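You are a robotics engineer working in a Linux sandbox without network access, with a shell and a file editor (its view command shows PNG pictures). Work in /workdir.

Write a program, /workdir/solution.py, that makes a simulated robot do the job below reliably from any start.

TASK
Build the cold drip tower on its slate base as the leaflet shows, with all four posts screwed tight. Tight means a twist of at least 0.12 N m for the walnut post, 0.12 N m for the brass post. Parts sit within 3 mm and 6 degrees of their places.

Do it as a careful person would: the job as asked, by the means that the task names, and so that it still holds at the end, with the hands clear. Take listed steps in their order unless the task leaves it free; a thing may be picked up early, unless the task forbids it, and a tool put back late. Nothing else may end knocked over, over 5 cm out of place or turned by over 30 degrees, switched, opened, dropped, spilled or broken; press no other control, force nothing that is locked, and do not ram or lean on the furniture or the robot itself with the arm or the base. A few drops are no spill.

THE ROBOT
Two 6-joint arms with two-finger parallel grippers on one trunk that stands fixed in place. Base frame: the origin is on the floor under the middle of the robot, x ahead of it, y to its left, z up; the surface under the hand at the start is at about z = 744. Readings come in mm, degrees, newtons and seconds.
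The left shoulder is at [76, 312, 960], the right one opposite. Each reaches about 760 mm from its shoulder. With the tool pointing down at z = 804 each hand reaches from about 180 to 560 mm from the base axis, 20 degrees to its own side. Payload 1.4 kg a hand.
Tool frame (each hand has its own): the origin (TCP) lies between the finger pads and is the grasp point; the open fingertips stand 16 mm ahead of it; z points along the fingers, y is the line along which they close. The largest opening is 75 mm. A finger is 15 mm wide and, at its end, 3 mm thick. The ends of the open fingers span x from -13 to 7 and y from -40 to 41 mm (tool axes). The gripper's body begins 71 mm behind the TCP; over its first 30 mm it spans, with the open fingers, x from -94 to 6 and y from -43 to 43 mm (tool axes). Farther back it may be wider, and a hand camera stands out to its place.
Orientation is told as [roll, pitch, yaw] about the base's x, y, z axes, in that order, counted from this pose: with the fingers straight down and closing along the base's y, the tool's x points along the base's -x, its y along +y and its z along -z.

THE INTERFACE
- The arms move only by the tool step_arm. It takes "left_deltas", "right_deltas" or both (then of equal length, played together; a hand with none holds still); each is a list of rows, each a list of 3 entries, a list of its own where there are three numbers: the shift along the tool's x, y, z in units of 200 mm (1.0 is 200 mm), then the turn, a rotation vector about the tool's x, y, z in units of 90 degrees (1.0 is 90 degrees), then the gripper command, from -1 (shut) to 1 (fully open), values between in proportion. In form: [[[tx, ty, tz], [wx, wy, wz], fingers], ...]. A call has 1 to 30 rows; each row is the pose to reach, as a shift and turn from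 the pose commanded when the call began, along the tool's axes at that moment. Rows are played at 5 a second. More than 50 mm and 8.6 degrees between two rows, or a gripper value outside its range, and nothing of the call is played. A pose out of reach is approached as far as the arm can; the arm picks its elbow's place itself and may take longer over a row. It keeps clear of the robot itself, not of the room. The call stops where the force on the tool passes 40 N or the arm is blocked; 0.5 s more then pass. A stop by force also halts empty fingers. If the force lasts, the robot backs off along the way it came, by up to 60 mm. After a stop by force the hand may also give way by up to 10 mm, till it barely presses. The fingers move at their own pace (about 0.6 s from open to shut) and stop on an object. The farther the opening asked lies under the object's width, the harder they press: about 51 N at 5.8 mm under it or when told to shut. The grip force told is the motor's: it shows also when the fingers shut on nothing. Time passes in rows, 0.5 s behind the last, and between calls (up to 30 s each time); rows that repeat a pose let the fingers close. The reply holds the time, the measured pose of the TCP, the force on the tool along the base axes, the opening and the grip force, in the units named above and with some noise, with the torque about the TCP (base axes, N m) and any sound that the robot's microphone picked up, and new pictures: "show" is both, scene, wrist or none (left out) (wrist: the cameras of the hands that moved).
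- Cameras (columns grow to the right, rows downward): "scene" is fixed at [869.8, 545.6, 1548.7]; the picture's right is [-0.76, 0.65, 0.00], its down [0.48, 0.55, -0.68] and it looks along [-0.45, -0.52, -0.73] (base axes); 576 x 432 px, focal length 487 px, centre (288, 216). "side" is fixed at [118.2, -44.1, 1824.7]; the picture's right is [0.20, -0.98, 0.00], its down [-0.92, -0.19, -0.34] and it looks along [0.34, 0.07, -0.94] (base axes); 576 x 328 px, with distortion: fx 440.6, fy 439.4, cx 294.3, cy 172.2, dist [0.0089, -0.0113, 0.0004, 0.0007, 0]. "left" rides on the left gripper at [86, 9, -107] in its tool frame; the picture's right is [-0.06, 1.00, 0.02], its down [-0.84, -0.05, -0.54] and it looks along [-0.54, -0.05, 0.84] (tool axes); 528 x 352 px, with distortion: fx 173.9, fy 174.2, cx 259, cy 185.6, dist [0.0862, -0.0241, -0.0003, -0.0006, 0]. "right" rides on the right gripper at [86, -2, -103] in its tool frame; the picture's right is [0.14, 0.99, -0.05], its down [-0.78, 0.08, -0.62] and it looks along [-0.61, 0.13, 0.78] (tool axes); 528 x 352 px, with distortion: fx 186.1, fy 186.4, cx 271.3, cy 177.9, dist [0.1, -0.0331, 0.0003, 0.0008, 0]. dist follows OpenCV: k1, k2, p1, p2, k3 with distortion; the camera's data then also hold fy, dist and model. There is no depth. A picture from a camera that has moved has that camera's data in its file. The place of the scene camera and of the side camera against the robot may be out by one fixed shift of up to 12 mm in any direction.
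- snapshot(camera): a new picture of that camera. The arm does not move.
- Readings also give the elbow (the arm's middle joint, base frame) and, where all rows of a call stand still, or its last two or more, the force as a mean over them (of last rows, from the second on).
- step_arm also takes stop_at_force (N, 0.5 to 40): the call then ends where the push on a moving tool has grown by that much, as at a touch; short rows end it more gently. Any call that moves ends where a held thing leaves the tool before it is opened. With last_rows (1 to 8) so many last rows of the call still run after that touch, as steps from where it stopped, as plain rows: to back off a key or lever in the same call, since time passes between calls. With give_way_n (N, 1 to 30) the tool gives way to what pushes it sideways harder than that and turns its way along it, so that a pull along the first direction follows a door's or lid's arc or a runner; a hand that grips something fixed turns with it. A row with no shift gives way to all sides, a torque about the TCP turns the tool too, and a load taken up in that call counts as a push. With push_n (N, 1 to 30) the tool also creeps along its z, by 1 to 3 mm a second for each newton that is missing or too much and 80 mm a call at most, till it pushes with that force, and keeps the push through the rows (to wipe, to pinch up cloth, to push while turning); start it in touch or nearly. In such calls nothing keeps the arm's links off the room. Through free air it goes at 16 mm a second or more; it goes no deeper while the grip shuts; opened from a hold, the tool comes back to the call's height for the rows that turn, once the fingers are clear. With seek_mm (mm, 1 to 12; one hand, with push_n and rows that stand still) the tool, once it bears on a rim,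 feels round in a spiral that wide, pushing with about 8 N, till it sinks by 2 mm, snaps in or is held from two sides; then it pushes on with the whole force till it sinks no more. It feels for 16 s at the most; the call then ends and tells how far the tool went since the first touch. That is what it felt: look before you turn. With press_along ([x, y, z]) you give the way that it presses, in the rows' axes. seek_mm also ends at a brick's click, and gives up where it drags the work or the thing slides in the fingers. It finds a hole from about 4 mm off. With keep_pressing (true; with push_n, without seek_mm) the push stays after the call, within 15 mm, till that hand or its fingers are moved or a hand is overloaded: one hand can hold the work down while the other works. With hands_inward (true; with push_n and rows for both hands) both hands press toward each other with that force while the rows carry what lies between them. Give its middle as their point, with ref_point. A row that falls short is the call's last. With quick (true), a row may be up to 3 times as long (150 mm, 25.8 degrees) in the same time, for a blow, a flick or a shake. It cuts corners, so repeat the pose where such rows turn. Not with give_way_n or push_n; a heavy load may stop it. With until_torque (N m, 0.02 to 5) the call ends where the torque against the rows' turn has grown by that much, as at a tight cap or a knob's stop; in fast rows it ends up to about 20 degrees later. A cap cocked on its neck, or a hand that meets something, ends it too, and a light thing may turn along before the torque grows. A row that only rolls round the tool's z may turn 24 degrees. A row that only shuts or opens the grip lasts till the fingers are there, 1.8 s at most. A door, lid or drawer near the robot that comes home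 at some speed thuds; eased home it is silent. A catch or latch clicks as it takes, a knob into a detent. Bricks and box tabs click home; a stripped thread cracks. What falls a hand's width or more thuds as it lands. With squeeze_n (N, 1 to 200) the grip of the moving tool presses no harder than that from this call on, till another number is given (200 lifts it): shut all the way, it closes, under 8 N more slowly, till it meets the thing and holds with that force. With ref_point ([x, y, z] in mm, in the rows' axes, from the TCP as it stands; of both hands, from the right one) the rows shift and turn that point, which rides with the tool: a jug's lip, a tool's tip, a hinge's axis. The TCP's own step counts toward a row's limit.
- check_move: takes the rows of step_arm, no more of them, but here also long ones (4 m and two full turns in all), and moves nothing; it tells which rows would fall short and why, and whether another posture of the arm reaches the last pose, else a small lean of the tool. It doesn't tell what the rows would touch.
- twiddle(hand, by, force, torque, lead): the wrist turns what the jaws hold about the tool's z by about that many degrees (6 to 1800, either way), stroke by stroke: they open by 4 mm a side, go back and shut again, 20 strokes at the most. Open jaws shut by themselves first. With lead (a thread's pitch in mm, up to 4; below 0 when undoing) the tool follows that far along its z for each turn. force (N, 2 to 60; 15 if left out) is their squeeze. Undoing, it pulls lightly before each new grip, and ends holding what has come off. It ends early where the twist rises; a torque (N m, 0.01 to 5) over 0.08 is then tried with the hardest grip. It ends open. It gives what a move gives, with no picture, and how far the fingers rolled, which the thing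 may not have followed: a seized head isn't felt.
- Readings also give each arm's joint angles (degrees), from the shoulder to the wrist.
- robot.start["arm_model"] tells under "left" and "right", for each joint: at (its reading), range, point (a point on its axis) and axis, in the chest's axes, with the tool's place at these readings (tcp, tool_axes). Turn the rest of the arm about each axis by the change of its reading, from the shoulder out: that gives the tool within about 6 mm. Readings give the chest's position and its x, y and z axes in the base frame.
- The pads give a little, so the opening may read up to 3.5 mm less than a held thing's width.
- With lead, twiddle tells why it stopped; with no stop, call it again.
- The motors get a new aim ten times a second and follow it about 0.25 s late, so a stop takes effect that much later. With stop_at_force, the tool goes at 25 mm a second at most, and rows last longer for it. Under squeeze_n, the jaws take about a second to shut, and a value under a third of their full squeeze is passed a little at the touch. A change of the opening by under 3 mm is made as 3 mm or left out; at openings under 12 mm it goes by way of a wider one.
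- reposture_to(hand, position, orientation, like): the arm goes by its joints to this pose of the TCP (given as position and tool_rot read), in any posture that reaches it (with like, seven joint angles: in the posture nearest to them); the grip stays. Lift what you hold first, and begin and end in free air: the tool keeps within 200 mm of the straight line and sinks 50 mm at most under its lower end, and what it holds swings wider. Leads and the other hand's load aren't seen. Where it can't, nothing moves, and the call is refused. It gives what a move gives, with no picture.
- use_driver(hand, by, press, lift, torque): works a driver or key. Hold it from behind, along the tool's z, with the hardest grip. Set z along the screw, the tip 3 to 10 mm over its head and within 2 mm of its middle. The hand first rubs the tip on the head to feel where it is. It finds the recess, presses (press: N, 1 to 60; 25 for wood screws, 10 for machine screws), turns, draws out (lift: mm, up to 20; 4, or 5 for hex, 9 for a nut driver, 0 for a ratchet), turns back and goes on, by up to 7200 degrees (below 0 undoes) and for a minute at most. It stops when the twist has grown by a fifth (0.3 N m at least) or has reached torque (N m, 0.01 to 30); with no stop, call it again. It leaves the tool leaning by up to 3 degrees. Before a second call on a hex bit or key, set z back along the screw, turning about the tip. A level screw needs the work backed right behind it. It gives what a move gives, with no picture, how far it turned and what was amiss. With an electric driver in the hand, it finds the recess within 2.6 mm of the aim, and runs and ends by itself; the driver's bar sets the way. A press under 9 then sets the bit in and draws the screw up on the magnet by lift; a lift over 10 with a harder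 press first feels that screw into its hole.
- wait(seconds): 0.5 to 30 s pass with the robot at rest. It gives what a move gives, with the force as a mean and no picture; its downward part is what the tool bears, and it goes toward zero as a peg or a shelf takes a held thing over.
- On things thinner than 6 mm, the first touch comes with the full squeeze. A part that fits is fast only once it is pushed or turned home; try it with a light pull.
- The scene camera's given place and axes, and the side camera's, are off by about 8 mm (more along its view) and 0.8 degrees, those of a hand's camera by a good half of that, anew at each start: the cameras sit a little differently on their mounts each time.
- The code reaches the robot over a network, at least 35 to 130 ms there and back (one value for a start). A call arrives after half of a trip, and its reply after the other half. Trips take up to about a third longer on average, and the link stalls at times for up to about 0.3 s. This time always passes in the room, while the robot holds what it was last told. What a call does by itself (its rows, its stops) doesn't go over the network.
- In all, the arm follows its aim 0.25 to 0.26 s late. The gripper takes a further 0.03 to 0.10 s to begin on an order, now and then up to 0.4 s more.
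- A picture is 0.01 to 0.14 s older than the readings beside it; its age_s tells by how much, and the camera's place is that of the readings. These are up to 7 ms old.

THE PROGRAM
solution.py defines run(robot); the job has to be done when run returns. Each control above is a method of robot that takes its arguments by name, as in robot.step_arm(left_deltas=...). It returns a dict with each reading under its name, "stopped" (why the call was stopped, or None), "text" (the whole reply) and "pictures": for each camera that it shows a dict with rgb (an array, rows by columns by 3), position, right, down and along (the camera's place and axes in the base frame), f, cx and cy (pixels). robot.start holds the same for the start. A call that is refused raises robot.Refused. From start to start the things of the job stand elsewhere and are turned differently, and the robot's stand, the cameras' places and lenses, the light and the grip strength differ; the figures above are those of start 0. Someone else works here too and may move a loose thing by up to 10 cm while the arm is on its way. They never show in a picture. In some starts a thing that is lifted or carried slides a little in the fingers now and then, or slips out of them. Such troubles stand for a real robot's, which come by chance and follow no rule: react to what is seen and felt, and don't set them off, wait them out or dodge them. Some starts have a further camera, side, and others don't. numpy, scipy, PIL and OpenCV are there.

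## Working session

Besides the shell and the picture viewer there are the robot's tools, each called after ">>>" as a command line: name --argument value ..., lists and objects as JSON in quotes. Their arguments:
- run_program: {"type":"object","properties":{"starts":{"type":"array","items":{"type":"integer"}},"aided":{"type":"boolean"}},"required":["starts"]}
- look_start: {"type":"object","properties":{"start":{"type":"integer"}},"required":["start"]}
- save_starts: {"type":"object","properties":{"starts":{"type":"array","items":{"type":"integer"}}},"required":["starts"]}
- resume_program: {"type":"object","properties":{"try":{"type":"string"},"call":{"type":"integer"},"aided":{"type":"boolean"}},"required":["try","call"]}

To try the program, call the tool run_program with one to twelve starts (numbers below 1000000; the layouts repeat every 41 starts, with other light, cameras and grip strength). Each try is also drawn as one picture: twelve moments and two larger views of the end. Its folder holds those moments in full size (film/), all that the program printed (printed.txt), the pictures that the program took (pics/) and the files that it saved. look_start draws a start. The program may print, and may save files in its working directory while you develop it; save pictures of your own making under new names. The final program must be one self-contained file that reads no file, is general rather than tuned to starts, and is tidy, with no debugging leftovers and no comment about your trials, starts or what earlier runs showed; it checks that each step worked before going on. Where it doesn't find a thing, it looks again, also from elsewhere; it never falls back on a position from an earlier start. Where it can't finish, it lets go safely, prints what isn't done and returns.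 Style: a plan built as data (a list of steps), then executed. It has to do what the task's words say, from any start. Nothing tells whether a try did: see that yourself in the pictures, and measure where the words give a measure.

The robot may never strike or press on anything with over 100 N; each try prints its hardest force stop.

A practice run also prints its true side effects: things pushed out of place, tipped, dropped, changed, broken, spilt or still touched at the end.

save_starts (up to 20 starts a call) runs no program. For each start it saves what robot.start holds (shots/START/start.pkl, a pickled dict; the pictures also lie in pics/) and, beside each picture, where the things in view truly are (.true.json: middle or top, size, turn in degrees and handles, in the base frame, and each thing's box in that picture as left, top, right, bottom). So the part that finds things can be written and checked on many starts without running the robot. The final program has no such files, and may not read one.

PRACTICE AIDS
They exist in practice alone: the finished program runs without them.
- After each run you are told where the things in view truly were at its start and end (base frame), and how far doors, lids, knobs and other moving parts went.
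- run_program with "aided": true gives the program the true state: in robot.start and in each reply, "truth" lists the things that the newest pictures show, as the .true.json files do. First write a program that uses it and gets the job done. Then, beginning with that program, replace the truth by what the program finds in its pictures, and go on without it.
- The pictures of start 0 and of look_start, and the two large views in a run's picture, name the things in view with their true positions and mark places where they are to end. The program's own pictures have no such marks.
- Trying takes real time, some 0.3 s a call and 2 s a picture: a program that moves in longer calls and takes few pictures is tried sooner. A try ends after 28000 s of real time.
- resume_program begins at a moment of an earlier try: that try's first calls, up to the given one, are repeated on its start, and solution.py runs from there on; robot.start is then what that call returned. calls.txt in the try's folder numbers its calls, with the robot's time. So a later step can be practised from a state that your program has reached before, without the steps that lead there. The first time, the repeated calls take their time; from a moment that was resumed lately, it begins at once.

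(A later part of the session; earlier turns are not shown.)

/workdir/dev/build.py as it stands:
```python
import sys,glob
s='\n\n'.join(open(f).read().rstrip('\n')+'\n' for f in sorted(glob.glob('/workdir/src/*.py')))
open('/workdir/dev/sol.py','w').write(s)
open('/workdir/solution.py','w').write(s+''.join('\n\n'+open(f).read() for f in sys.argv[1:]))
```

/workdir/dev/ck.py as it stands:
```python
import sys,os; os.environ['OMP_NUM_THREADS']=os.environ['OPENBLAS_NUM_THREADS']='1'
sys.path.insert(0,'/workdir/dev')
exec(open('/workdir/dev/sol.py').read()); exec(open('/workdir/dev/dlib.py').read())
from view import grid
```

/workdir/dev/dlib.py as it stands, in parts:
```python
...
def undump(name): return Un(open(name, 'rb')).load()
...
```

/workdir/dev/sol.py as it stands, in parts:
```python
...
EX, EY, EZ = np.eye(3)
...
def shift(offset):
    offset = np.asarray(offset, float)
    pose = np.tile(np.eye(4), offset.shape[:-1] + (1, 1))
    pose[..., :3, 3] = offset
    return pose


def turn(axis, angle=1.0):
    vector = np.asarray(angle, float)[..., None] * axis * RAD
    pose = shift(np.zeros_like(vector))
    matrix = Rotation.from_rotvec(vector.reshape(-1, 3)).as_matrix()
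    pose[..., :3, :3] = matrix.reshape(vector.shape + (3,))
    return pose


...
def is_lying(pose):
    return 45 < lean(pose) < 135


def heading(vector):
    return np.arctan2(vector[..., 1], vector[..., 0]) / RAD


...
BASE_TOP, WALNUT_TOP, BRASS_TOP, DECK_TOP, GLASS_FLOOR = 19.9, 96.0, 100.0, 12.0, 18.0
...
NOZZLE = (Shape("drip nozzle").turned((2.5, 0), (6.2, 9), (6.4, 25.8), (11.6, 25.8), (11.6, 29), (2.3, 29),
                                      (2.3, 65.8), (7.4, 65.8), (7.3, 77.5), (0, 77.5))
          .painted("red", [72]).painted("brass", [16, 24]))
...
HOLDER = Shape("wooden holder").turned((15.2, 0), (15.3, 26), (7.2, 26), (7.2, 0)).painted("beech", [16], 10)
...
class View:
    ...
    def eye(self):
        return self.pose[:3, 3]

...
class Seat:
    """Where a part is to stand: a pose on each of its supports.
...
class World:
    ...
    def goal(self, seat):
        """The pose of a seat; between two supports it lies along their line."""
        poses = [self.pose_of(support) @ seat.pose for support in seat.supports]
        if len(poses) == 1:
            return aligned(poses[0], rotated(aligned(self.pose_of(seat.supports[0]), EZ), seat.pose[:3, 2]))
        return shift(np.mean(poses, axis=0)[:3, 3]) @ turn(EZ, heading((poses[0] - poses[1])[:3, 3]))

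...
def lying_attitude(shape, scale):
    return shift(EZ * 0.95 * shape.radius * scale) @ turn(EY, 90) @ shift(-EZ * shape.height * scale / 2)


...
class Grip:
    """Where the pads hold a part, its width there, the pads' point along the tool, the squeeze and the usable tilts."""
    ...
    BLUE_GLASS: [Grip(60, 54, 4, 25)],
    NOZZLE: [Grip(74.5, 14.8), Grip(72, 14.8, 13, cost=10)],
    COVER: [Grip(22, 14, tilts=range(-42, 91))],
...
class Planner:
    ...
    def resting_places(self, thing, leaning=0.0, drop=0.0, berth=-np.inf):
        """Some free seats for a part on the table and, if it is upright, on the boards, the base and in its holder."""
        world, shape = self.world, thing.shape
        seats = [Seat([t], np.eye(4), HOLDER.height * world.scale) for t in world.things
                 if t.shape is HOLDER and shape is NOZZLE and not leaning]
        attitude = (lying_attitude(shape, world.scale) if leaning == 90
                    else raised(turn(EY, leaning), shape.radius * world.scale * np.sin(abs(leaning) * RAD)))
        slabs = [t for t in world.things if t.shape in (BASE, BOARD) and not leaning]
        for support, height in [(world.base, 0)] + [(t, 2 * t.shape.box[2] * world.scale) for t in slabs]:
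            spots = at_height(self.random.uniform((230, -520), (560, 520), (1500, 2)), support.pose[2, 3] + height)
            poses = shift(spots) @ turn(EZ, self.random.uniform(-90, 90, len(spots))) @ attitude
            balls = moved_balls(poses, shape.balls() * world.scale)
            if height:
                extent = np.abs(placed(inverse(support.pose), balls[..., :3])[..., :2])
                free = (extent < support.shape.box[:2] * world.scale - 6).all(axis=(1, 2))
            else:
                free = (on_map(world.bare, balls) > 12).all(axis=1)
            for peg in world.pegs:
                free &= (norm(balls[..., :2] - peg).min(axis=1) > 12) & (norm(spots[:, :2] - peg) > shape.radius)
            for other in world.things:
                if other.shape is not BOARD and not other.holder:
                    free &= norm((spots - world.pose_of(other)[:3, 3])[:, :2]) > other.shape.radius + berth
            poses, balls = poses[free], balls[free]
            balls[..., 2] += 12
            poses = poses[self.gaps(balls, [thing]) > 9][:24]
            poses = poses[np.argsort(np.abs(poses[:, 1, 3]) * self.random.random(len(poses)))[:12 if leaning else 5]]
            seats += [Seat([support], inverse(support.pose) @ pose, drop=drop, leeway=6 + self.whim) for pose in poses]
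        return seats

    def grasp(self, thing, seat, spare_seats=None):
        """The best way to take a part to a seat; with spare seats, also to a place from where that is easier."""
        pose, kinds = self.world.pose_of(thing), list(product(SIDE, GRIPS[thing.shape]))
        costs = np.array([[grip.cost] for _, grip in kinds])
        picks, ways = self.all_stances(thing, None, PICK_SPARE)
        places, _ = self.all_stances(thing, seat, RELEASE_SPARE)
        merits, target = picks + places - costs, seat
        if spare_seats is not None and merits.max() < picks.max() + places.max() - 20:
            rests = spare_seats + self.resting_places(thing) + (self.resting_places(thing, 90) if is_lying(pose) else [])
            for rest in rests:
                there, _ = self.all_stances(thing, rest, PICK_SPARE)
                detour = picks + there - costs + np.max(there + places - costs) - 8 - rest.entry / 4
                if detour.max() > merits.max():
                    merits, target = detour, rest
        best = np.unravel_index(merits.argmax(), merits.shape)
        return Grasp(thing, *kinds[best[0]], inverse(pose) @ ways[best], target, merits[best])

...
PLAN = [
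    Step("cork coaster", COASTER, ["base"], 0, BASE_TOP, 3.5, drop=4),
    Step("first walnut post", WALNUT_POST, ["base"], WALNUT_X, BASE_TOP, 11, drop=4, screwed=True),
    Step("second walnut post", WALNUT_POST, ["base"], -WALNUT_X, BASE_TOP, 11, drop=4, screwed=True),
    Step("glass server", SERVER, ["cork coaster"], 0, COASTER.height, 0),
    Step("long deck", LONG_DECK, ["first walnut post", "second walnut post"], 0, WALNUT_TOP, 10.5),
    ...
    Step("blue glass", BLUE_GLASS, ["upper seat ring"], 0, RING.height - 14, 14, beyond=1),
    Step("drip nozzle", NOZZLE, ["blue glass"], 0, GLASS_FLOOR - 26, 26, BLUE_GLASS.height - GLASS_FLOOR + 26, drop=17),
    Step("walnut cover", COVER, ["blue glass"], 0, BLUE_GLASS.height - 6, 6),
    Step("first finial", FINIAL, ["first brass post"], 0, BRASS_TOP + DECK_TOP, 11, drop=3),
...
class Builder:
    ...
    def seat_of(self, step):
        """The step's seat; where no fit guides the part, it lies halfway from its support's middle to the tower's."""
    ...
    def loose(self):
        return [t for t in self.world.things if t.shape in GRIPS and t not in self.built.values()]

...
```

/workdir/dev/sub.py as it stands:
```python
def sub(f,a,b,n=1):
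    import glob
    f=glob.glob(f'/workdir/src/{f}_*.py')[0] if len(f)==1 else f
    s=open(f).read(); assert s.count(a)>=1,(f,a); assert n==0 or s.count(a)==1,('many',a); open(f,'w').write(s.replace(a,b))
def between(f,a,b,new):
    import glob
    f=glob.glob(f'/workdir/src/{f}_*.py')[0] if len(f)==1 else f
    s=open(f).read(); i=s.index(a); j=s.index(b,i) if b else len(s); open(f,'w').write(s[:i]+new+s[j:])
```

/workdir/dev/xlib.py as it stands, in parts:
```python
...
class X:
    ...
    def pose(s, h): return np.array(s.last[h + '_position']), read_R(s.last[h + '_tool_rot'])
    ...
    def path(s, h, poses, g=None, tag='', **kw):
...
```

```bash
cd /workdir; cat dev/t72.py; cat dev/t53.py; python3 dev/t53.py '028*' | tail -4; python3 dev/t53.py '027*' | tail -4; python3 dev/t72.py 'drip nozzle' 'drip nozzle' 'blue water glass' '029*'; python3 dev/t72.py 'drip nozzle' 'blue water glass' 'short deck' '02[89]*'
```

```text
"""true offsets by phase in the tool's horizontal frame"""
import pickle,sys,glob,re,numpy as np,os,collections
from scipy.spatial.transform import Rotation as R
np.set_printoptions(precision=2,suppress=True,linewidth=200)
step,name,deck=sys.argv[1:4]; D=collections.defaultdict(list)
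for d in sorted(glob.glob('/workdir/runs/'+sys.argv[4])):
    if not os.path.exists(d+'/calls.pkl'): continue
    L=pickle.load(open(d+'/calls.pkl','rb')); txt=open(d+'/say.txt').read()
    done={b:int(a) for a,b in re.findall(r'\[(\d+) \d+s\] DONE (.*?) \d+ s',txt)}
    if step not in done: continue
    n=done[step]; fe=[int(x) for x in re.findall(r'\[(\d+) \d+s\]\s+feel',txt) if int(x)<n][-1]
    held=[int(x) for x in re.findall(r'\[(\d+) \d+s\]\s+MISFIT \S+ held',txt) if int(x)<=n][-1]
    h=[x for x in L[fe-1][1] if 'deltas' in x][0][:-7]; Rm=R.from_euler('xyz',L[fe-1][2][h+'_tool_rot'],degrees=True).as_matrix()@np.diag([-1,1,-1])
    y=Rm[:2,1]/np.hypot(*Rm[:2,1]); F=np.array([[y[1],-y[0]],y])
    def get(name,n,near):
        for m in range(n-1,-1,-1):
            c=[np.array(x['centre']) for x in L[m][2].get('truth') or [] if x['name']==name]
            c=[x for x in c if near is None or (np.hypot(*(x-near)[:2])<8 and abs(x[2]-near[2])<(50 if 'ring' in name else 400))]
            if c: return c[0]
    def rd(m):
        while h+'_position' not in L[m-1][2]: m-=1
        return np.array(L[m-1][2][h+'_position'])
    ph={'0hover':fe-2,'1felt':fe+2,'2lowered':held,'3opened':held+2,'4done':n}
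    ph.update({f'{5+i}{k}':v for i,(k,v) in enumerate([(k,v) for k,v in done.items() if v>n][:4])})
    for k,m in ph.items():
        b=get('slate tower base',m,None); dk=get(deck,m,b); X=[dk,get('black seat ring',m,dk),get(name,m,b)]
        if all(x is not None for x in X): D[k].append(np.concatenate([F@(x-b)[:2] for x in X]+[F@(rd(m)-rd(fe-2))[:2],(rd(m)-rd(fe-2))[2:]]))
for k in sorted(D): print(f'{k:18s}',len(D[k]),np.mean(D[k],0),np.std(D[k],0)[:6])
"""true final xy offsets relative to the base"""
import pickle,sys,glob,numpy as np
np.set_printoptions(precision=2,suppress=True,linewidth=200)
R={}
for d in sorted(sum([glob.glob(f'/workdir/runs/{a}') for a in sys.argv[1:]],[])):
    L=pickle.load(open(d+'/calls.pkl','rb')); T={x['name']:x for _,_,o in L for x in o.get('truth') or []}; b=T['slate tower base']
    for k,x in T.items():
        e=np.subtract(x['centre'],b['centre'])[:2]
        if np.hypot(*e)<8: R.setdefault(k,[]).append(np.r_[e,x['tilt']])
print(x)
for k,v in R.items(): v=np.array(v); print(f'{k:22}',v.mean(0),v.std(0),' '.join(f'{a:.0f},{b:.0f}' for a,b,_ in v))
drip spreader          [0.4 0.  0. ] [0.8  0.89 0.  ] -1,1 0,1 0,-1 0,-1 0,1 1,1 0,0 2,-1 1,-1 1,0
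blue water glass       [-1.4 -0.4  0. ] [0.92 1.02 0.  ] -3,0 -1,0 0,0 -2,0 -1,-2 -2,1 -2,-1 -2,-1 -1,-2 0,1
drip nozzle            [-1.6 -0.3  0. ] [0.92 1.   0.  ] -3,-1 -1,0 0,0 -3,1 -1,-1 -2,1 -2,-1 -2,-1 -1,-2 -1,1
walnut cover           [-1.2 -0.1  0. ] [0.98 1.14 0.  ] -3,0 0,0 0,0 -2,0 0,-2 -2,1 -1,0 -2,0 -1,-2 -1,2
drip spreader          [-0.38 -0.75  0.  ] [0.99 1.09 0.  ] 0,-1 -1,-1 -1,-3 1,-1 0,0 1,1 -2,0 -1,-1
blue water glass       [-1.25  0.12  0.  ] [0.97 0.78 0.  ] 1,1 -1,-1 -1,-1 -2,1 -2,0 -1,1 -2,0 -2,0
drip nozzle            [-1.25  0.    0.  ] [0.97 0.87 0.  ] 1,1 -2,-1 -1,-1 -2,1 -1,0 -1,1 -2,0 -2,-1
walnut cover           [-1.38  0.    0.  ] [0.7 1.  0. ] 0,1 -1,-2 -2,-1 -2,1 -1,0 -1,1 -2,0 -2,0
0hover             9 [-0.45  0.44 -0.39  0.18 -0.7   0.61  0.    0.    0.  ] [0.75 0.77 0.55 0.53 1.04 0.84]
1felt              9 [ -1.12   0.21  -0.73   0.28  -0.37   0.75   0.11   0.06 -14.62] [0.72 0.71 0.71 0.66 0.77 0.77]
2lowered           9 [ -1.21   0.27  -0.73   0.28  -0.84   0.74  -0.27  -0.04 -16.76] [0.62 0.72 0.71 0.66 0.72 0.58]
3opened            9 [ -1.26   0.37  -0.83   0.23  -1.27   0.38  -0.25  -0.2  -16.72] [0.57 0.85 0.59 0.6  0.73 0.69]
4done              9 [ -1.26   0.37  -0.83   0.23  -1.27   0.38 -30.74  -1.15   8.89] [0.57 0.85 0.59 0.6  0.73 0.69]
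5walnut cover      9 [ -1.3    0.54  -0.93   0.11  -1.3    0.54 -78.59 -30.37  19.71] [0.71 0.54 0.61 0.55 0.71 0.54]
6first finial      9 [ -1.3    0.54  -0.84   0.04  -1.3    0.54 -48.33 -70.84 -50.06] [0.71 0.54 0.46 0.55 0.71 0.54]
7second finial     9 [  -1.3     0.54   -0.84    0.04   -1.3     0.54 -102.43   -6.7   -34.52] [0.71 0.54 0.46 0.55 0.71 0.54]
0hover             19 [-0.25  0.14 -0.6   0.14 -0.78  0.21  0.    0.    0.  ] [0.55 0.44 0.64 0.6  0.82 0.89]
1felt              19 [ -0.25   0.14  -0.88   0.11  -1.38   0.05  -0.18   0.16 -14.22] [0.55 0.44 0.65 0.6  0.82 0.76]
2lowered           19 [ -0.29   0.11  -0.88   0.11  -1.42   0.08  -0.35   0.21 -16.42] [0.56 0.47 0.65 0.6  0.77 0.77]
3opened            19 [ -0.29   0.11  -0.93   0.09  -1.45   0.18  -0.33   0.09 -16.39] [0.56 0.47 0.58 0.56 0.72 0.84]
4done              19 [ -0.29   0.11  -0.93   0.09  -1.45   0.18 -23.72  -4.86   4.23] [0.56 0.47 0.58 0.56 0.72 0.84]
5walnut cover      19 [ -0.25   0.14  -0.87   0.09  -1.33   0.22 -62.57  -3.98  26.07] [0.55 0.44 0.57 0.58 0.69 1.06]
6first finial      19 [ -0.14   0.11  -0.83   0.06  -1.31   0.2  -42.59 -63.32 -51.5 ] [0.47 0.41 0.49 0.57 0.74 1.06]
7second finial     19 [  -0.18    0.08   -0.83    0.06   -1.31    0.2  -106.78  -26.87  -31.6 ] [0.5  0.43 0.49 0.57 0.74 1.06]
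```

```bash
cd /workdir; cp -r src tmp/src_c15a; python3 - <<'E'
import sys; sys.path.insert(0,'/workdir/dev')
from sub import *
sub('f','''    NOZZLE: [Grip(74.5, 14.8), Grip(72, 14.8, 13, cost=10)],''','''    NOZZLE: [Grip(74.5, 14.8), Grip(72, 14.8, 13, cost=10), Grip(17, 12.6, cost=15, tilts=range(-130, -70))],''')
sub('f','''        """Some free seats for a part on the table and, if it is upright, on the boards, the base and in its holder."""
        world, shape = self.world, thing.shape
        seats = [Seat([t], np.eye(4), HOLDER.height * world.scale) for t in world.things
                 if t.shape is HOLDER and shape is NOZZLE and not leaning]
''','''        """Some free seats on the table or, upright, also on the boards and the base; the nozzle stands only in its holder."""
        world, shape, seats = self.world, thing.shape, []
        if shape is NOZZLE and not leaning:
            return [Seat([t], np.eye(4), HOLDER.height * world.scale, drop=5) for t in world.things if t.shape is HOLDER]
''')
sub('f','''            rests = spare_seats + self.resting_places(thing) + (self.resting_places(thing, 90) if is_lying(pose) else [])
''','''            rests = spare_seats + self.resting_places(thing)
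            if is_lying(pose) or thing.shape is NOZZLE:
                rests += self.resting_places(thing, 90)
''')
sub('g','''BLUE_GLASS.height - GLASS_FLOOR + 26, drop=17),''','''BLUE_GLASS.height - GLASS_FLOOR + 26, drop=17, beyond=1),''')
sub('g','''BLUE_GLASS.height - 6, 6),''','''BLUE_GLASS.height - 6, 6, beyond=0.8),''')
E
grep -n "HOLDER" src/*.py | cut -c1-170; python3 dev/build.py dev/dlib.py dev/evt.py; grep -n -E "^ *1581|^ *1580|^ *1582" runs/029_start341/calls.txt | cut -c1-150
```

```text
src/b_shapes.py:260:HOLDER = Shape("wooden holder").turned((15.2, 0), (15.3, 26), (7.2, 26), (7.2, 0)).painted("beech", [16], 10)
src/d_finding.py:456:    find_parts(finder, shapes + [HOLDER])
src/f_planning.py:214:            return [Seat([t], np.eye(4), HOLDER.height * world.scale, drop=5) for t in world.things if t.shape is HOLDER]
1580:1580 2232.0 s snapshot
1581:1581 2232.1 s snapshot
1582:1582 2245.8 s check_move
```

```bash
cd /workdir; python3 dev/build.py; cd dev; cat > t92.py <<'E'
import sys,time
from ck import *
b=undump('../runs/029_start341/c1581.pkl')
step=[s for s in PLAN if s.name not in b.built][0]
seat=b.seat_of(step)
t=[t for t in b.loose() if t.shape is NOZZLE][0]
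def show():
    t0=time.time(); g=b.planner.grasp(t,seat,[]); print(g.hand,g.grip,g.merit,heading(-g.way[0][2,[2,0]]),g.seat.supports[0].shape.name,b.world.goal(g.seat)[:3,2:],time.time()-t0)
show()
H=[x for x in b.world.things if x.shape is HOLDER][0]
b.world.things.remove(H); show(); b.world.things.append(H)
t.pose=shift(np.array([326,-12,b.world.base.pose[2,3]]))@turn(EZ,-18)@lying_attitude(NOZZLE,b.world.scale); show()
E
python3 t92.py; cd ..; python3 dev/build.py dev/dlib.py dev/evt.py; cd dev; python3 fake.py 2>&1 | tail -5; grep -E "FAIL|CRASH|STOP|END r" /tmp/fake/say.txt | head; df -h /workdir | tail -1
```

```text
right Grip(height=74.5, width=14.8, bite=10.0, squeeze=30.0, ahead=0.0, aside=0.0, cost=0.0, tilts=range(-180, 180)) -30.047324108148427 6.000000000000017 wooden holder [[  -0.    395.78]
 [  -0.   -432.42]
 [   1.    755.98]] 3.7256646156311035
right Grip(height=74.5, width=14.8, bite=10.0, squeeze=30.0, ahead=0.0, aside=0.0, cost=0.0, tilts=range(-180, 180)) -35.40177199836091 36.00000000000001 blue glass [[   0.    411.2 ]
 [   0.   -113.57]
 [   1.    966.88]] 2.745687961578369
right Grip(height=17, width=12.6, bite=10.0, squeeze=30.0, ahead=0.0, aside=0.0, cost=15, tilts=range(-130, -70)) -51.08157305245319 -89.99999999999999 slate base [[   0.33  492.34]
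 [   0.94 -521.9 ]
 [  -0.    756.91]] 2.318161964416504
[1421 1594s] END real 124 cpu 124
/dev/vda        252G   31G   51G  38% /
```

>>> run_program --starts '[423,464,411,414,419,424,428,437,440,448]' --aided true

```text
start 423: the program ran to its end; ended at 3057 s after 2052 calls; force stops 0; side effects: none; picture: runs/030_start423/film.png
truly, at the start (base frame, mm): slate tower base middle [402.0, -115.0, 761.0], turned 160.0 degrees; cork coaster middle [225.0, -234.0, 760.0], turned 26.0 degrees; glass server middle [414.0, -264.0, 789.0], turned -130.0 degrees; long deck middle [254.0, 133.0, 766.0], turned -96.0 degrees; short deck middle [372.0, 114.0, 761.0], turned 92.0 degrees; black seat ring middle [274.0, 260.0, 763.0], turned -130.0 degrees; brass finial middle [483.0, 313.0, 758.0], turned 91.0 degrees; black seat ring middle [326.0, 302.0, 763.0], turned -102.0 degrees; brass finial middle [347.0, 213.0, 768.0], turned -130.0 degrees; amber grounds glass middle [308.0, -267.0, 787.0], turned 26.0 degrees; white filter middle [216.0, -325.0, 775.0], turned 125.0 degrees; drip spreader middle [286.0, -357.0, 763.0], turned -64.0 degrees; blue water glass middle [377.0, -363.0, 794.0], turned -160.0 degrees; drip nozzle middle [183.0, -404.0, 793.0], turned 22.0 degrees; walnut cover middle [322.0, -461.0, 768.0], turned -11.0 degrees; walnut post middle [455.0, 99.0, 807.0], turned -86.0 degrees
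truly, at the end (base frame, mm): slate tower base middle [402.0, -114.0, 761.0], turned 160.0 degrees; cork coaster middle [402.0, -114.0, 769.0], turned -16.0 degrees; glass server middle [402.0, -114.0, 808.0], turned 9.0 degrees; long deck middle [402.0, -114.0, 870.0], turned 160.0 degrees; short deck middle [401.0, -114.0, 973.0], turned 160.0 degrees; black seat ring middle [401.0, -114.0, 979.0], turned -103.0 degrees; brass finial middle [356.0, -97.0, 992.0], turned 51.0 degrees; black seat ring middle [402.0, -113.0, 870.0], turned -139.0 degrees; brass finial middle [447.0, -131.0, 992.0], turned -87.0 degrees; amber grounds glass middle [402.0, -112.0, 896.0], turned 9.0 degrees; white filter middle [402.0, -112.0, 902.0], turned -87.0 degrees; drip spreader middle [402.0, -112.0, 930.0], turned 6.0 degrees; blue water glass middle [400.0, -113.0, 1012.0], turned -119.0 degrees; drip nozzle middle [400.0, -114.0, 1003.0], turned 52.0 degrees; walnut cover middle [400.0, -113.0, 1058.0], turned -3.0 degrees; walnut post middle [467.0, -139.0, 817.0], turned -35.0 degrees

start 464: the program ran to its end; ended at 2575 s after 1809 calls; force stops 0; side effects: none; picture: runs/030_start464/film.png
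truly, at the start (base frame, mm): slate tower base middle [402.0, -115.0, 761.0], turned 160.0 degrees; cork coaster middle [225.0, -234.0, 760.0], turned 26.0 degrees; glass server middle [414.0, -264.0, 789.0], turned -130.0 degrees; long deck middle [254.0, 133.0, 766.0], turned -96.0 degrees; short deck middle [372.0, 114.0, 761.0], turned 92.0 degrees; black seat ring middle [274.0, 260.0, 763.0], turned -130.0 degrees; brass finial middle [483.0, 313.0, 758.0], turned 91.0 degrees; black seat ring middle [326.0, 302.0, 763.0], turned -102.0 degrees; brass finial middle [347.0, 213.0, 768.0], turned -130.0 degrees; amber grounds glass middle [308.0, -267.0, 787.0], turned 26.0 degrees; white filter middle [216.0, -325.0, 775.0], turned 125.0 degrees; drip spreader middle [286.0, -357.0, 763.0], turned -64.0 degrees; blue water glass middle [377.0, -363.0, 794.0], turned -160.0 degrees; drip nozzle middle [183.0, -404.0, 793.0], turned 22.0 degrees; walnut cover middle [322.0, -461.0, 768.0], turned -11.0 degrees; walnut post middle [455.0, 99.0, 807.0], turned -86.0 degrees
truly, at the end (base frame, mm): slate tower base middle [401.0, -115.0, 761.0], turned 159.0 degrees; cork coaster middle [401.0, -116.0, 769.0], turned 14.0 degrees; glass server middle [401.0, -116.0, 808.0], turned -110.0 degrees; long deck middle [401.0, -115.0, 870.0], turned 159.0 degrees; short deck middle [401.0, -115.0, 973.0], turned 159.0 degrees; black seat ring middle [400.0, -116.0, 979.0], turned -111.0 degrees; brass finial middle [357.0, -97.0, 992.0], turned 50.0 degrees; black seat ring middle [401.0, -114.0, 870.0], turned -140.0 degrees; brass finial middle [447.0, -133.0, 992.0], turned -53.0 degrees; amber grounds glass middle [401.0, -114.0, 896.0], turned 11.0 degrees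; white filter middle [401.0, -114.0, 902.0], turned -86.0 degrees; drip spreader middle [402.0, -114.0, 930.0], turned -103.0 degrees; blue water glass middle [400.0, -116.0, 1012.0], turned -126.0 degrees; drip nozzle middle [400.0, -116.0, 1003.0], turned 51.0 degrees; walnut cover middle [400.0, -115.0, 1058.0], turned -3.0 degrees; walnut post middle [466.0, -141.0, 817.0], turned -37.0 degrees

start 411: the program ran to its end; ended at 2575 s after 1795 calls; force stops 0; side effects: none; picture: runs/030_start411/film.png
truly, at the start (base frame, mm): slate tower base middle [348.0, -17.0, 760.0], turned 95.0 degrees; cork coaster middle [276.0, -196.0, 759.0], turned -27.0 degrees; glass server middle [495.0, -311.0, 791.0], turned 165.0 degrees; long deck middle [206.0, 187.0, 766.0], turned -101.0 degrees; short deck middle [355.0, 186.0, 761.0], turned -96.0 degrees; black seat ring middle [219.0, 352.0, 763.0], turned -11.0 degrees; brass finial middle [316.0, 281.0, 768.0], turned 86.0 degrees; black seat ring middle [308.0, 340.0, 763.0], turned 153.0 degrees; brass finial middle [366.0, 370.0, 768.0], turned 177.0 degrees; amber grounds glass middle [506.0, -180.0, 789.0], turned 101.0 degrees; white filter middle [271.0, -309.0, 776.0], turned -178.0 degrees; drip spreader middle [371.0, -312.0, 762.0], turned 68.0 degrees; blue water glass middle [365.0, -224.0, 796.0], turned 102.0 degrees; drip nozzle middle [455.0, -403.0, 795.0], turned 119.0 degrees; walnut cover middle [372.0, -403.0, 768.0], turned -146.0 degrees; walnut post middle [421.0, 216.0, 810.0], turned -21.0 degrees
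truly, at the end (base frame, mm): slate tower base middle [348.0, -16.0, 760.0], turned 95.0 degrees; cork coaster middle [349.0, -17.0, 769.0], turned -82.0 degrees; glass server middle [348.0, -16.0, 810.0], turned -150.0 degrees; long deck middle [349.0, -16.0, 876.0], turned -85.0 degrees; short deck middle [349.0, -16.0, 986.0], turned -85.0 degrees; black seat ring middle [349.0, -16.0, 993.0], turned -159.0 degrees; brass finial middle [344.0, 35.0, 1006.0], turned 89.0 degrees; black seat ring middle [349.0, -16.0, 877.0], turned 111.0 degrees; brass finial middle [354.0, -67.0, 1006.0], turned -117.0 degrees; amber grounds glass middle [349.0, -16.0, 905.0], turned 178.0 degrees; white filter middle [349.0, -16.0, 910.0], turned -110.0 degrees; drip spreader middle [349.0, -15.0, 940.0], turned -162.0 degrees; blue water glass middle [349.0, -16.0, 1028.0], turned 111.0 degrees; drip nozzle middle [349.0, -16.0, 1018.0], turned 173.0 degrees; walnut cover middle [349.0, -16.0, 1076.0], turned -135.0 degrees; walnut post middle [341.0, 58.0, 821.0], turned -71.0 degrees

start 414: the program ran to its end; ended at 2912 s after 2047 calls; force stops 0; side effects: none; picture: runs/030_start414/film.png
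truly, at the start (base frame, mm): slate tower base middle [404.0, -30.0, 747.0], turned -169.0 degrees; cork coaster middle [204.0, -193.0, 746.0], turned -162.0 degrees; glass server middle [350.0, -160.0, 774.0], turned -117.0 degrees; long deck middle [248.0, 206.0, 752.0], turned 92.0 degrees; short deck middle [323.0, 196.0, 747.0], turned 86.0 degrees; black seat ring middle [262.0, -371.0, 749.0], turned -148.0 degrees; brass finial middle [381.0, 417.0, 744.0], turned -103.0 degrees; black seat ring middle [317.0, 401.0, 740.0], turned 106.0 degrees; brass finial middle [354.0, 352.0, 753.0], turned -164.0 degrees; amber grounds glass middle [287.0, -189.0, 772.0], turned -115.0 degrees; white filter middle [200.0, -299.0, 761.0], turned -93.0 degrees; drip spreader middle [307.0, -270.0, 748.0], turned 48.0 degrees; blue water glass middle [370.0, -265.0, 779.0], turned 141.0 degrees; drip nozzle middle [365.0, -345.0, 778.0], turned -31.0 degrees; walnut cover middle [203.0, 365.0, 754.0], turned 11.0 degrees; walnut post middle [417.0, 236.0, 791.0], turned 72.0 degrees
truly, at the end (base frame, mm): slate tower base middle [404.0, -30.0, 747.0], turned -169.0 degrees; cork coaster middle [404.0, -29.0, 755.0], turned 32.0 degrees; glass server middle [404.0, -31.0, 792.0], turned -105.0 degrees; long deck middle [404.0, -30.0, 851.0], turned 12.0 degrees; short deck middle [404.0, -30.0, 950.0], turned 12.0 degrees; black seat ring middle [404.0, -31.0, 851.0], turned -149.0 degrees; brass finial middle [359.0, -40.0, 967.0], turned 177.0 degrees; black seat ring middle [403.0, -30.0, 955.0], turned 102.0 degrees; brass finial middle [449.0, -21.0, 967.0], turned 156.0 degrees; amber grounds glass middle [404.0, -31.0, 876.0], turned -121.0 degrees;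 white filter middle [404.0, -31.0, 881.0], turned -92.0 degrees; drip spreader middle [404.0, -30.0, 908.0], turned 87.0 degrees; blue water glass middle [402.0, -29.0, 987.0], turned 165.0 degrees; drip nozzle middle [402.0, -29.0, 979.0], turned 17.0 degrees; walnut cover middle [402.0, -29.0, 1031.0], turned 152.0 degrees; walnut post middle [339.0, -43.0, 801.0], turned 164.0 degrees

start 419: the program ran to its end; ended at 2858 s after 1992 calls; force stops 0; side effects: none; picture: runs/030_start419/film.png
truly, at the start (base frame, mm): slate tower base middle [392.0, -120.0, 748.0], turned 84.0 degrees; cork coaster middle [196.0, -279.0, 747.0], turned -170.0 degrees; glass server middle [355.0, -301.0, 777.0], turned -16.0 degrees; long deck middle [250.0, 159.0, 754.0], turned 90.0 degrees; short deck middle [335.0, 112.0, 749.0], turned 76.0 degrees; black seat ring middle [245.0, 286.0, 750.0], turned -13.0 degrees; brass finial middle [303.0, 288.0, 755.0], turned 154.0 degrees; black seat ring middle [406.0, 260.0, 750.0], turned -134.0 degrees; brass finial middle [475.0, 144.0, 745.0], turned 145.0 degrees; amber grounds glass middle [289.0, -286.0, 775.0], turned -2.0 degrees; white filter middle [182.0, -381.0, 763.0], turned -105.0 degrees; drip spreader middle [252.0, -389.0, 750.0], turned 112.0 degrees; blue water glass middle [417.0, -370.0, 772.0], turned 106.0 degrees; drip nozzle middle [342.0, -507.0, 781.0], turned 135.0 degrees; walnut cover middle [204.0, -458.0, 755.0], turned -97.0 degrees; walnut post middle [453.0, 251.0, 795.0], turned 160.0 degrees
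truly, at the end (base frame, mm): slate tower base middle [392.0, -119.0, 748.0], turned 84.0 degrees; cork coaster middle [392.0, -118.0, 757.0], turned 153.0 degrees; glass server middle [392.0, -119.0, 795.0], turned 11.0 degrees; long deck middle [392.0, -119.0, 857.0], turned 84.0 degrees; short deck middle [392.0, -119.0, 961.0], turned 84.0 degrees; black seat ring middle [393.0, -120.0, 966.0], turned 21.0 degrees; brass finial middle [387.0, -168.0, 979.0], turned 124.0 degrees; black seat ring middle [392.0, -119.0, 857.0], turned 161.0 degrees; brass finial middle [397.0, -71.0, 979.0], turned 99.0 degrees; amber grounds glass middle [391.0, -119.0, 884.0], turned 63.0 degrees; white filter middle [391.0, -119.0, 889.0], turned -23.0 degrees; drip spreader middle [392.0, -120.0, 917.0], turned -86.0 degrees; blue water glass middle [393.0, -120.0, 999.0], turned 139.0 degrees; drip nozzle middle [394.0, -120.0, 991.0], turned -155.0 degrees; walnut cover middle [394.0, -120.0, 1045.0], turned 10.0 degrees; walnut post middle [385.0, -188.0, 805.0], turned 165.0 degrees

start 424: the program ran to its end; ended at 2555 s after 1852 calls; force stops 0; side effects: none; picture: runs/030_start424/film.png
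truly, at the start (base frame, mm): slate tower base middle [312.0, 8.0, 748.0], turned -179.0 degrees; cork coaster middle [247.0, -180.0, 747.0], turned 94.0 degrees; glass server middle [433.0, -201.0, 778.0], turned -176.0 degrees; long deck middle [227.0, 194.0, 754.0], turned 84.0 degrees; short deck middle [325.0, 191.0, 748.0], turned 92.0 degrees; black seat ring middle [257.0, 379.0, 750.0], turned -29.0 degrees; brass finial middle [372.0, 276.0, 755.0], turned -93.0 degrees; black seat ring middle [334.0, 368.0, 750.0], turned -103.0 degrees; brass finial middle [468.0, 254.0, 755.0], turned -154.0 degrees; amber grounds glass middle [321.0, -182.0, 776.0], turned -146.0 degrees; white filter middle [227.0, -244.0, 763.0], turned -37.0 degrees; drip spreader middle [327.0, -320.0, 750.0], turned -96.0 degrees; blue water glass middle [448.0, -287.0, 783.0], turned 105.0 degrees; drip nozzle middle [364.0, -400.0, 782.0], turned -45.0 degrees; walnut cover middle [199.0, -391.0, 756.0], turned 25.0 degrees; walnut post middle [398.0, 134.0, 798.0], turned 26.0 degrees
truly, at the end (base frame, mm): slate tower base middle [312.0, 9.0, 748.0], turned -179.0 degrees; cork coaster middle [313.0, 8.0, 757.0], turned -177.0 degrees; glass server middle [311.0, 8.0, 798.0], turned 180.0 degrees; long deck middle [313.0, 8.0, 863.0], turned 0.0 degrees; short deck middle [312.0, 8.0, 973.0], turned -180.0 degrees; black seat ring middle [312.0, 8.0, 979.0], turned -174.0 degrees; brass finial middle [364.0, 8.0, 992.0], turned -111.0 degrees; black seat ring middle [313.0, 7.0, 864.0], turned -57.0 degrees; brass finial middle [261.0, 8.0, 992.0], turned -162.0 degrees; amber grounds glass middle [313.0, 7.0, 891.0], turned -162.0 degrees; drip spreader middle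 [313.0, 7.0, 927.0], turned -23.0 degrees; blue water glass middle [311.0, 9.0, 1014.0], turned 156.0 degrees; walnut cover middle [312.0, 9.0, 1062.0], turned 68.0 degrees; walnut post middle [386.0, 9.0, 808.0], turned 92.0 degrees; brass post middle [261.0, 8.0, 928.0], turned -73.0 degrees; walnut post middle [238.0, 8.0, 808.0], turned 48.0 degrees

start 428: the program ran to its end; ended at 2557 s after 1855 calls; force stops 0; side effects: none; picture: runs/030_start428/film.png
truly, at the start (base frame, mm): slate tower base middle [342.0, 70.0, 760.0], turned -96.0 degrees; cork coaster middle [227.0, -114.0, 759.0], turned -104.0 degrees; glass server middle [371.0, -85.0, 788.0], turned 79.0 degrees; long deck middle [194.0, 366.0, 766.0], turned 82.0 degrees; short deck middle [293.0, 319.0, 760.0], turned -83.0 degrees; black seat ring middle [242.0, 488.0, 762.0], turned 50.0 degrees; brass finial middle [308.0, 417.0, 767.0], turned 107.0 degrees; black seat ring middle [376.0, 466.0, 762.0], turned 16.0 degrees; brass finial middle [341.0, 362.0, 767.0], turned -88.0 degrees; amber grounds glass middle [404.0, -160.0, 786.0], turned 11.0 degrees; white filter middle [236.0, -179.0, 774.0], turned 133.0 degrees; drip spreader middle [322.0, -182.0, 762.0], turned -27.0 degrees; blue water glass middle [305.0, -119.0, 793.0], turned -122.0 degrees; drip nozzle middle [417.0, -276.0, 792.0], turned 144.0 degrees; walnut cover middle [249.0, -317.0, 765.0], turned -167.0 degrees; walnut post middle [382.0, 333.0, 806.0], turned -85.0 degrees
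truly, at the end (base frame, mm): slate tower base middle [343.0, 71.0, 760.0], turned -97.0 degrees; cork coaster middle [343.0, 70.0, 769.0], turned -141.0 degrees; glass server middle [344.0, 71.0, 806.0], turned 98.0 degrees; long deck middle [343.0, 71.0, 867.0], turned -97.0 degrees; short deck middle [343.0, 71.0, 969.0], turned -97.0 degrees; black seat ring middle [343.0, 72.0, 975.0], turned 23.0 degrees; brass finial middle [337.0, 23.0, 987.0], turned 138.0 degrees; black seat ring middle [343.0, 70.0, 868.0], turned -45.0 degrees; brass finial middle [349.0, 119.0, 987.0], turned 135.0 degrees; amber grounds glass middle [343.0, 69.0, 893.0], turned 75.0 degrees; white filter middle [343.0, 69.0, 899.0], turned -164.0 degrees; drip spreader middle [343.0, 70.0, 926.0], turned -62.0 degrees; blue water glass middle [344.0, 73.0, 1007.0], turned -103.0 degrees; drip nozzle middle [344.0, 73.0, 999.0], turned -163.0 degrees; walnut cover middle [344.0, 73.0, 1052.0], turned -25.0 degrees; walnut post middle [334.0, 2.0, 816.0], turned -93.0 degrees

start 437: the program ran to its end; ended at 2721 s after 1848 calls; force stops 0; side effects: none; picture: runs/030_start437/film.png
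truly, at the start (base frame, mm): slate tower base middle [390.0, -56.0, 760.0], turned -97.0 degrees; cork coaster middle [241.0, -247.0, 759.0], turned -106.0 degrees; glass server middle [435.0, -232.0, 792.0], turned -99.0 degrees; long deck middle [230.0, 9.0, 762.0], turned -96.0 degrees; short deck middle [386.0, 146.0, 761.0], turned -51.0 degrees; black seat ring middle [315.0, 268.0, 763.0], turned -134.0 degrees; brass finial middle [461.0, 208.0, 768.0], turned 171.0 degrees; black seat ring middle [374.0, 340.0, 763.0], turned 113.0 degrees; brass finial middle [387.0, 253.0, 768.0], turned -28.0 degrees; amber grounds glass middle [370.0, -207.0, 789.0], turned -3.0 degrees; white filter middle [271.0, -338.0, 776.0], turned -124.0 degrees; drip spreader middle [353.0, -304.0, 762.0], turned -131.0 degrees; blue water glass middle [432.0, -331.0, 797.0], turned -78.0 degrees; drip nozzle middle [273.0, -461.0, 796.0], turned -159.0 degrees; walnut cover middle [355.0, -446.0, 768.0], turned -101.0 degrees; walnut post middle [495.0, 184.0, 812.0], turned 87.0 degrees
truly, at the end (base frame, mm): slate tower base middle [390.0, -56.0, 760.0], turned -97.0 degrees; cork coaster middle [389.0, -55.0, 770.0], turned -22.0 degrees; glass server middle [388.0, -57.0, 812.0], turned -79.0 degrees; long deck middle [390.0, -56.0, 880.0], turned -97.0 degrees; short deck middle [389.0, -56.0, 993.0], turned -97.0 degrees; black seat ring middle [389.0, -56.0, 1000.0], turned -109.0 degrees; brass finial middle [396.0, -3.0, 1013.0], turned 114.0 degrees; black seat ring middle [390.0, -56.0, 880.0], turned 9.0 degrees; brass finial middle [383.0, -109.0, 1013.0], turned -55.0 degrees; amber grounds glass middle [389.0, -57.0, 909.0], turned 7.0 degrees; white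 filter middle [391.0, -57.0, 915.0], turned 29.0 degrees; drip spreader middle [390.0, -58.0, 946.0], turned -64.0 degrees; blue water glass middle [389.0, -55.0, 1036.0], turned -38.0 degrees; drip nozzle middle [389.0, -55.0, 1026.0], turned -148.0 degrees; walnut cover middle [389.0, -55.0, 1086.0], turned -91.0 degrees; walnut post middle [380.0, -132.0, 822.0], turned -130.0 degrees

start 440: the program ran to its end; ended at 2866 s after 2013 calls; force stops 0; side effects: none; picture: runs/030_start440/film.png
truly, at the start (base frame, mm): slate tower base middle [349.0, 53.0, 756.0], turned -172.0 degrees; cork coaster middle [267.0, -142.0, 755.0], turned -89.0 degrees; glass server middle [440.0, -128.0, 787.0], turned -89.0 degrees; long deck middle [205.0, 273.0, 762.0], turned 92.0 degrees; short deck middle [310.0, 233.0, 757.0], turned 87.0 degrees; black seat ring middle [183.0, 403.0, 759.0], turned -149.0 degrees; brass finial middle [292.0, 369.0, 764.0], turned -175.0 degrees; black seat ring middle [306.0, 433.0, 759.0], turned -47.0 degrees; brass finial middle [294.0, 334.0, 764.0], turned -80.0 degrees; amber grounds glass middle [481.0, -199.0, 785.0], turned -56.0 degrees; white filter middle [342.0, -226.0, 772.0], turned 142.0 degrees; drip spreader middle [399.0, -190.0, 758.0], turned 5.0 degrees; blue water glass middle [361.0, -108.0, 792.0], turned -179.0 degrees; drip nozzle middle [418.0, -296.0, 791.0], turned -101.0 degrees; walnut cover middle [287.0, -303.0, 764.0], turned -5.0 degrees; walnut post middle [401.0, 187.0, 806.0], turned 52.0 degrees
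truly, at the end (base frame, mm): slate tower base middle [349.0, 54.0, 756.0], turned -173.0 degrees; cork coaster middle [349.0, 53.0, 765.0], turned -42.0 degrees; glass server middle [350.0, 53.0, 807.0], turned -33.0 degrees; long deck middle [349.0, 54.0, 873.0], turned -173.0 degrees; short deck middle [348.0, 54.0, 984.0], turned -173.0 degrees; black seat ring middle [348.0, 54.0, 990.0], turned -60.0 degrees; brass finial middle [297.0, 47.0, 1004.0], turned -73.0 degrees; black seat ring middle [349.0, 55.0, 874.0], turned -113.0 degrees; brass finial middle [400.0, 60.0, 1004.0], turned -25.0 degrees; amber grounds glass middle [349.0, 55.0, 902.0], turned 3.0 degrees; white filter middle [349.0, 55.0, 907.0], turned -172.0 degrees; drip spreader middle [349.0, 55.0, 938.0], turned 92.0 degrees; blue water glass middle [348.0, 53.0, 1026.0], turned 170.0 degrees; drip nozzle middle [348.0, 53.0, 1016.0], turned -44.0 degrees; walnut cover middle [348.0, 53.0, 1075.0], turned -11.0 degrees; walnut post middle [423.0, 64.0, 817.0], turned 31.0 degrees

start 448: the program ran to its end; ended at 2682 s after 1941 calls; force stops 0; side effects: none; picture: runs/030_start448/film.png
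truly, at the start (base frame, mm): slate tower base middle [455.0, -42.0, 749.0], turned -1.0 degrees; cork coaster middle [311.0, 322.0, 748.0], turned -13.0 degrees; glass server middle [500.0, 238.0, 780.0], turned -101.0 degrees; long deck middle [328.0, -401.0, 756.0], turned -79.0 degrees; short deck middle [412.0, -409.0, 750.0], turned 92.0 degrees; black seat ring middle [267.0, -247.0, 752.0], turned 65.0 degrees; brass finial middle [517.0, -202.0, 757.0], turned -48.0 degrees; black seat ring middle [414.0, -211.0, 752.0], turned 37.0 degrees; brass finial middle [350.0, 371.0, 757.0], turned -87.0 degrees; amber grounds glass middle [497.0, 357.0, 778.0], turned 166.0 degrees; white filter middle [328.0, 234.0, 765.0], turned 59.0 degrees; drip spreader middle [402.0, 227.0, 751.0], turned -12.0 degrees; blue water glass middle [394.0, 346.0, 785.0], turned -37.0 degrees; drip nozzle middle [453.0, 172.0, 784.0], turned -100.0 degrees; walnut cover middle [270.0, 125.0, 757.0], turned 94.0 degrees; walnut post middle [493.0, -403.0, 799.0], turned 85.0 degrees
truly, at the end (base frame, mm): slate tower base middle [455.0, -42.0, 749.0], turned -2.0 degrees; cork coaster middle [455.0, -42.0, 759.0], turned -65.0 degrees; glass server middle [454.0, -44.0, 799.0], turned -145.0 degrees; long deck middle [455.0, -42.0, 864.0], turned -2.0 degrees; short deck middle [455.0, -41.0, 973.0], turned 178.0 degrees; black seat ring middle [456.0, -41.0, 865.0], turned 88.0 degrees; brass finial middle [506.0, -44.0, 992.0], turned -49.0 degrees; black seat ring middle [455.0, -42.0, 979.0], turned 44.0 degrees; brass finial middle [404.0, -40.0, 992.0], turned 170.0 degrees; amber grounds glass middle [456.0, -41.0, 892.0], turned 146.0 degrees; white filter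 middle [456.0, -41.0, 898.0], turned 77.0 degrees; drip spreader middle [456.0, -41.0, 927.0], turned -34.0 degrees; blue water glass middle [455.0, -42.0, 1014.0], turned -88.0 degrees; drip nozzle middle [455.0, -42.0, 1005.0], turned -112.0 degrees; walnut cover middle [456.0, -42.0, 1062.0], turned 51.0 degrees; walnut post middle [381.0, -40.0, 809.0], turned -46.0 degrees
```

```bash
cd /workdir; cp -r src tmp/src_c15b; grep -E "FAIL|CRASH|STOP|END r|SEEK|SETD|ASIDE|nozzle.*RELAY" runs/030*/say.txt | cut -c10-220; python3 dev/t53.py '030*' | tail -12; cat runs/030*/printed.txt | head
```

```text
start411/say.txt:[1220 1739s] FAILED the right arm was stopped: stopped in row 5 (right hand): the held thing left the tool; the commanded pose is now the measured one in carry_out>bring>put>arrive>travel>move
start411/say.txt:[1246 1775s] SEEK ['white filter'] [ 326.94 -263.95  902.37] -> [('white_filter', array([ 307., -293.,  760.]), 0)]
start411/say.txt:[1795 2574s] END real 3293 cpu 191
start414/say.txt:[85 112s] ASIDE amber_glass right [ 517. -291.  734.] -7.516
start414/say.txt:[1941 2762s] SEEK ['brass finial'] [362.4  354.25 753.73] -> [('brass_finial', array([303., 295., 743.]), 0)]
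start414/say.txt:[2047 2912s] END real 3590 cpu 223
start419/say.txt:[87 114s] ASIDE amber_glass right [ 525. -504.  731.] -8.958
start419/say.txt:[388 561s] FAILED the first walnut post did not come tight in carry_out>screw
start419/say.txt:[1489 2142s] FAILED the drip spreader is not seen where it should be in carry_out>bring>put>enter>look>expect
start419/say.txt:[1992 2858s] END real 3663 cpu 246
start423/say.txt:[597 903s] FAILED the glass server does not sit in its place in carry_out>bring
start423/say.txt:[700 1059s] FAILED the right arm was stopped: stopped in row 7 (right hand): the held thing left the tool; the commanded pose is now the measured one in carry_out>bring>put>arrive>go>travel>move
start423/say.txt:[738 1117s] SEEK ['long deck'] [310.2   87.96 867.29] -> [('long_deck', array([286., 109., 761.]), 0)]
start423/say.txt:[1484 2172s] FAILED the drip spreader is not seen where it should be in carry_out>bring>examine>expect
start423/say.txt:[1661 2428s]  plan drip_nozzle [ 194. -404.  761.] lean 0 right tilt 0 grip 0 merit -36.2 RELAY
start423/say.txt:[1666 2442s]  plan drip_nozzle [ 193. -405.  761.] lean 0 right tilt 0 grip 0 merit -37.2 RELAY
start423/say.txt:[1941 2908s] SEEK ['brass finial'] [ 185.32 -423.56  758.06] -> []
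start423/say.txt:[1996 2975s] SEEK ['brass finial'] None -> [('brass_finial', array([492., 314., 751.]), 0)]
start423/say.txt:[2052 3057s] END real 3683 cpu 267
start424/say.txt:[93 116s] FAILED a move of the left arm is out of reach in carry_out>bring>take>go>travel>move>_rows
start424/say.txt:[1852 2555s] END real 3290 cpu 204
start428/say.txt:[580 831s] SEEK ['amber glass'] [368.09 -87.65 788.72] -> [('amber_glass', array([ 385., -188.,  755.]), 0)]
start428/say.txt:[1503 2069s] FAILED the seat ring is not seen where it should be in carry_out>bring>take>expect
start428/say.txt:[1523 2096s] SEEK ['seat ring'] [239.2  491.24 757.42] -> [('seat_ring', array([242., 487., 754.]), 0)]
start428/say.txt:[1855 2557s] END real 3328 cpu 189
start437/say.txt:[1267 1873s] SEEK ['blue glass'] [ 358.04 -207.33  792.32] -> [('blue_glass', array([ 402., -371.,  757.]), 0)]
start437/say.txt:[1848 2721s] END real 3415 cpu 194
start440/say.txt:[910 1256s] FAILED the brass post slipped out of the fingers in carry_out>bring>lift>check_grip
start440/say.txt:[932 1283s] SEEK ['brass post'] [383.07 392.63 857.64] -> [('brass_post', array([379., 392., 753.]), 0)]
start440/say.txt:[1351 1857s] FAILED the amber glass is not seen where it should be in carry_out>bring>put>enter>look>expect
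start440/say.txt:[1373 1892s] SEEK ['slate base'] [336.44  52.31 742.49] -> []
start440/say.txt:[1791 2490s] FAILED the left arm was stopped: stopped in row 6 (left hand): the held thing left the tool; the commanded pose is now the measured one in carry_out>bring>put>arrive>travel>move
start440/say.txt:[1817 2520s] SEEK ['brass finial'] [378.69 312.56 884.07] -> [('brass_finial', array([326., 355., 761.]), 86)]
start440/say.txt:[1880 2634s] FAILED no hand can take the brass finial to its place in carry_out>bring>take
start440/say.txt:[1918 2731s] FAILED no free way was found for the left arm in carry_out>bring>put>arrive>go>go
start440/say.txt:[1920 2735s] SETDOWN
start440/say.txt:[2013 2866s] END real 3665 cpu 316
start448/say.txt:[647 876s] FAILED the glass server does not sit in its place in carry_out>bring
start448/say.txt:[1817 2496s] FAILED the fingers did not get round the brass finial in carry_out>bring>take
start448/say.txt:[1941 2682s] END real 3525 cpu 223
start464/say.txt:[1119 1578s] SEEK ['seat ring'] [334.87 302.37 760.8 ] -> [('seat_ring', array([416., 286., 753.]), 0)]
start464/say.txt:[1520 2142s]  plan drip_nozzle [ 194. -403.  755.] lean 1 right tilt 6 grip 0 merit -36.2 RELAY
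start464/say.txt:[1525 2157s]  plan drip_nozzle [ 193. -403.  755.] lean 0 right tilt 0 grip 0 merit -37.8 RELAY
start464/say.txt:[1809 2575s] END real 3289 cpu 198
slate tower base       [0. 0. 0.] [0. 0. 0.] 0,0 0,0 0,0 0,0 0,0 0,0 0,0 0,0 0,0 0,0
cork coaster           [ 0.1 -0.2  0. ] [0.54 0.87 0.  ] 1,-1 0,1 0,1 0,0 1,-1 0,-1 -1,1 0,-1 0,0 0,-1
glass server           [-0.2 -0.7  0. ] [0.87 0.64 0.  ] 0,0 0,-1 0,0 0,0 -1,-1 1,0 -2,-1 1,-1 -1,-2 0,-1
long deck              [ 0.2 -0.1  0. ] [0.4 0.3 0. ] 1,0 0,0 0,0 0,0 1,-1 0,0 0,0 0,0 0,0 0,0
short deck             [-0.2  0.   0. ] [0.6  0.45 0.  ] 1,0 0,0 0,0 -1,0 0,-1 0,0 -1,0 -1,0 0,1 0,0
black seat ring        [0.1 0.  0. ] [0.54 0.89 0.  ] 1,0 -1,0 0,0 0,1 1,-2 0,-1 0,0 0,1 0,0 0,1
amber grounds glass    [ 0.1 -0.1  0. ] [0.7 1.3 0. ] 1,0 0,-1 -1,0 0,2 1,-2 0,-2 -1,-1 0,1 1,1 0,1
white filter           [ 0.3 -0.1  0. ] [0.64 1.3  0.  ] 1,0 0,-1 -1,0 0,2 1,-2 0,-2 1,-1 0,1 1,1 0,1
drip spreader          [0.4 0.  0. ] [0.49 1.34 0.  ] 1,1 0,0 0,-1 0,2 1,-2 0,-1 0,-2 0,1 1,1 1,1
blue water glass       [-0.5  0.2  0. ] [1.12 0.98 0.  ] 1,0 -2,1 1,-1 -2,1 -1,0 1,2 -1,1 -1,-1 0,0 -1,-1
drip nozzle            [-0.3  0.1  0. ] [1.27 0.94 0.  ] 1,0 -2,1 2,-1 -2,0 0,0 1,2 -1,1 -1,-1 0,0 -1,-1
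walnut cover           [-0.2  0.3  0. ] [1.33 0.9  0.  ] 1,0 -2,1 2,-1 -2,1 0,0 1,2 -1,1 -1,-1 1,0 -1,0
```

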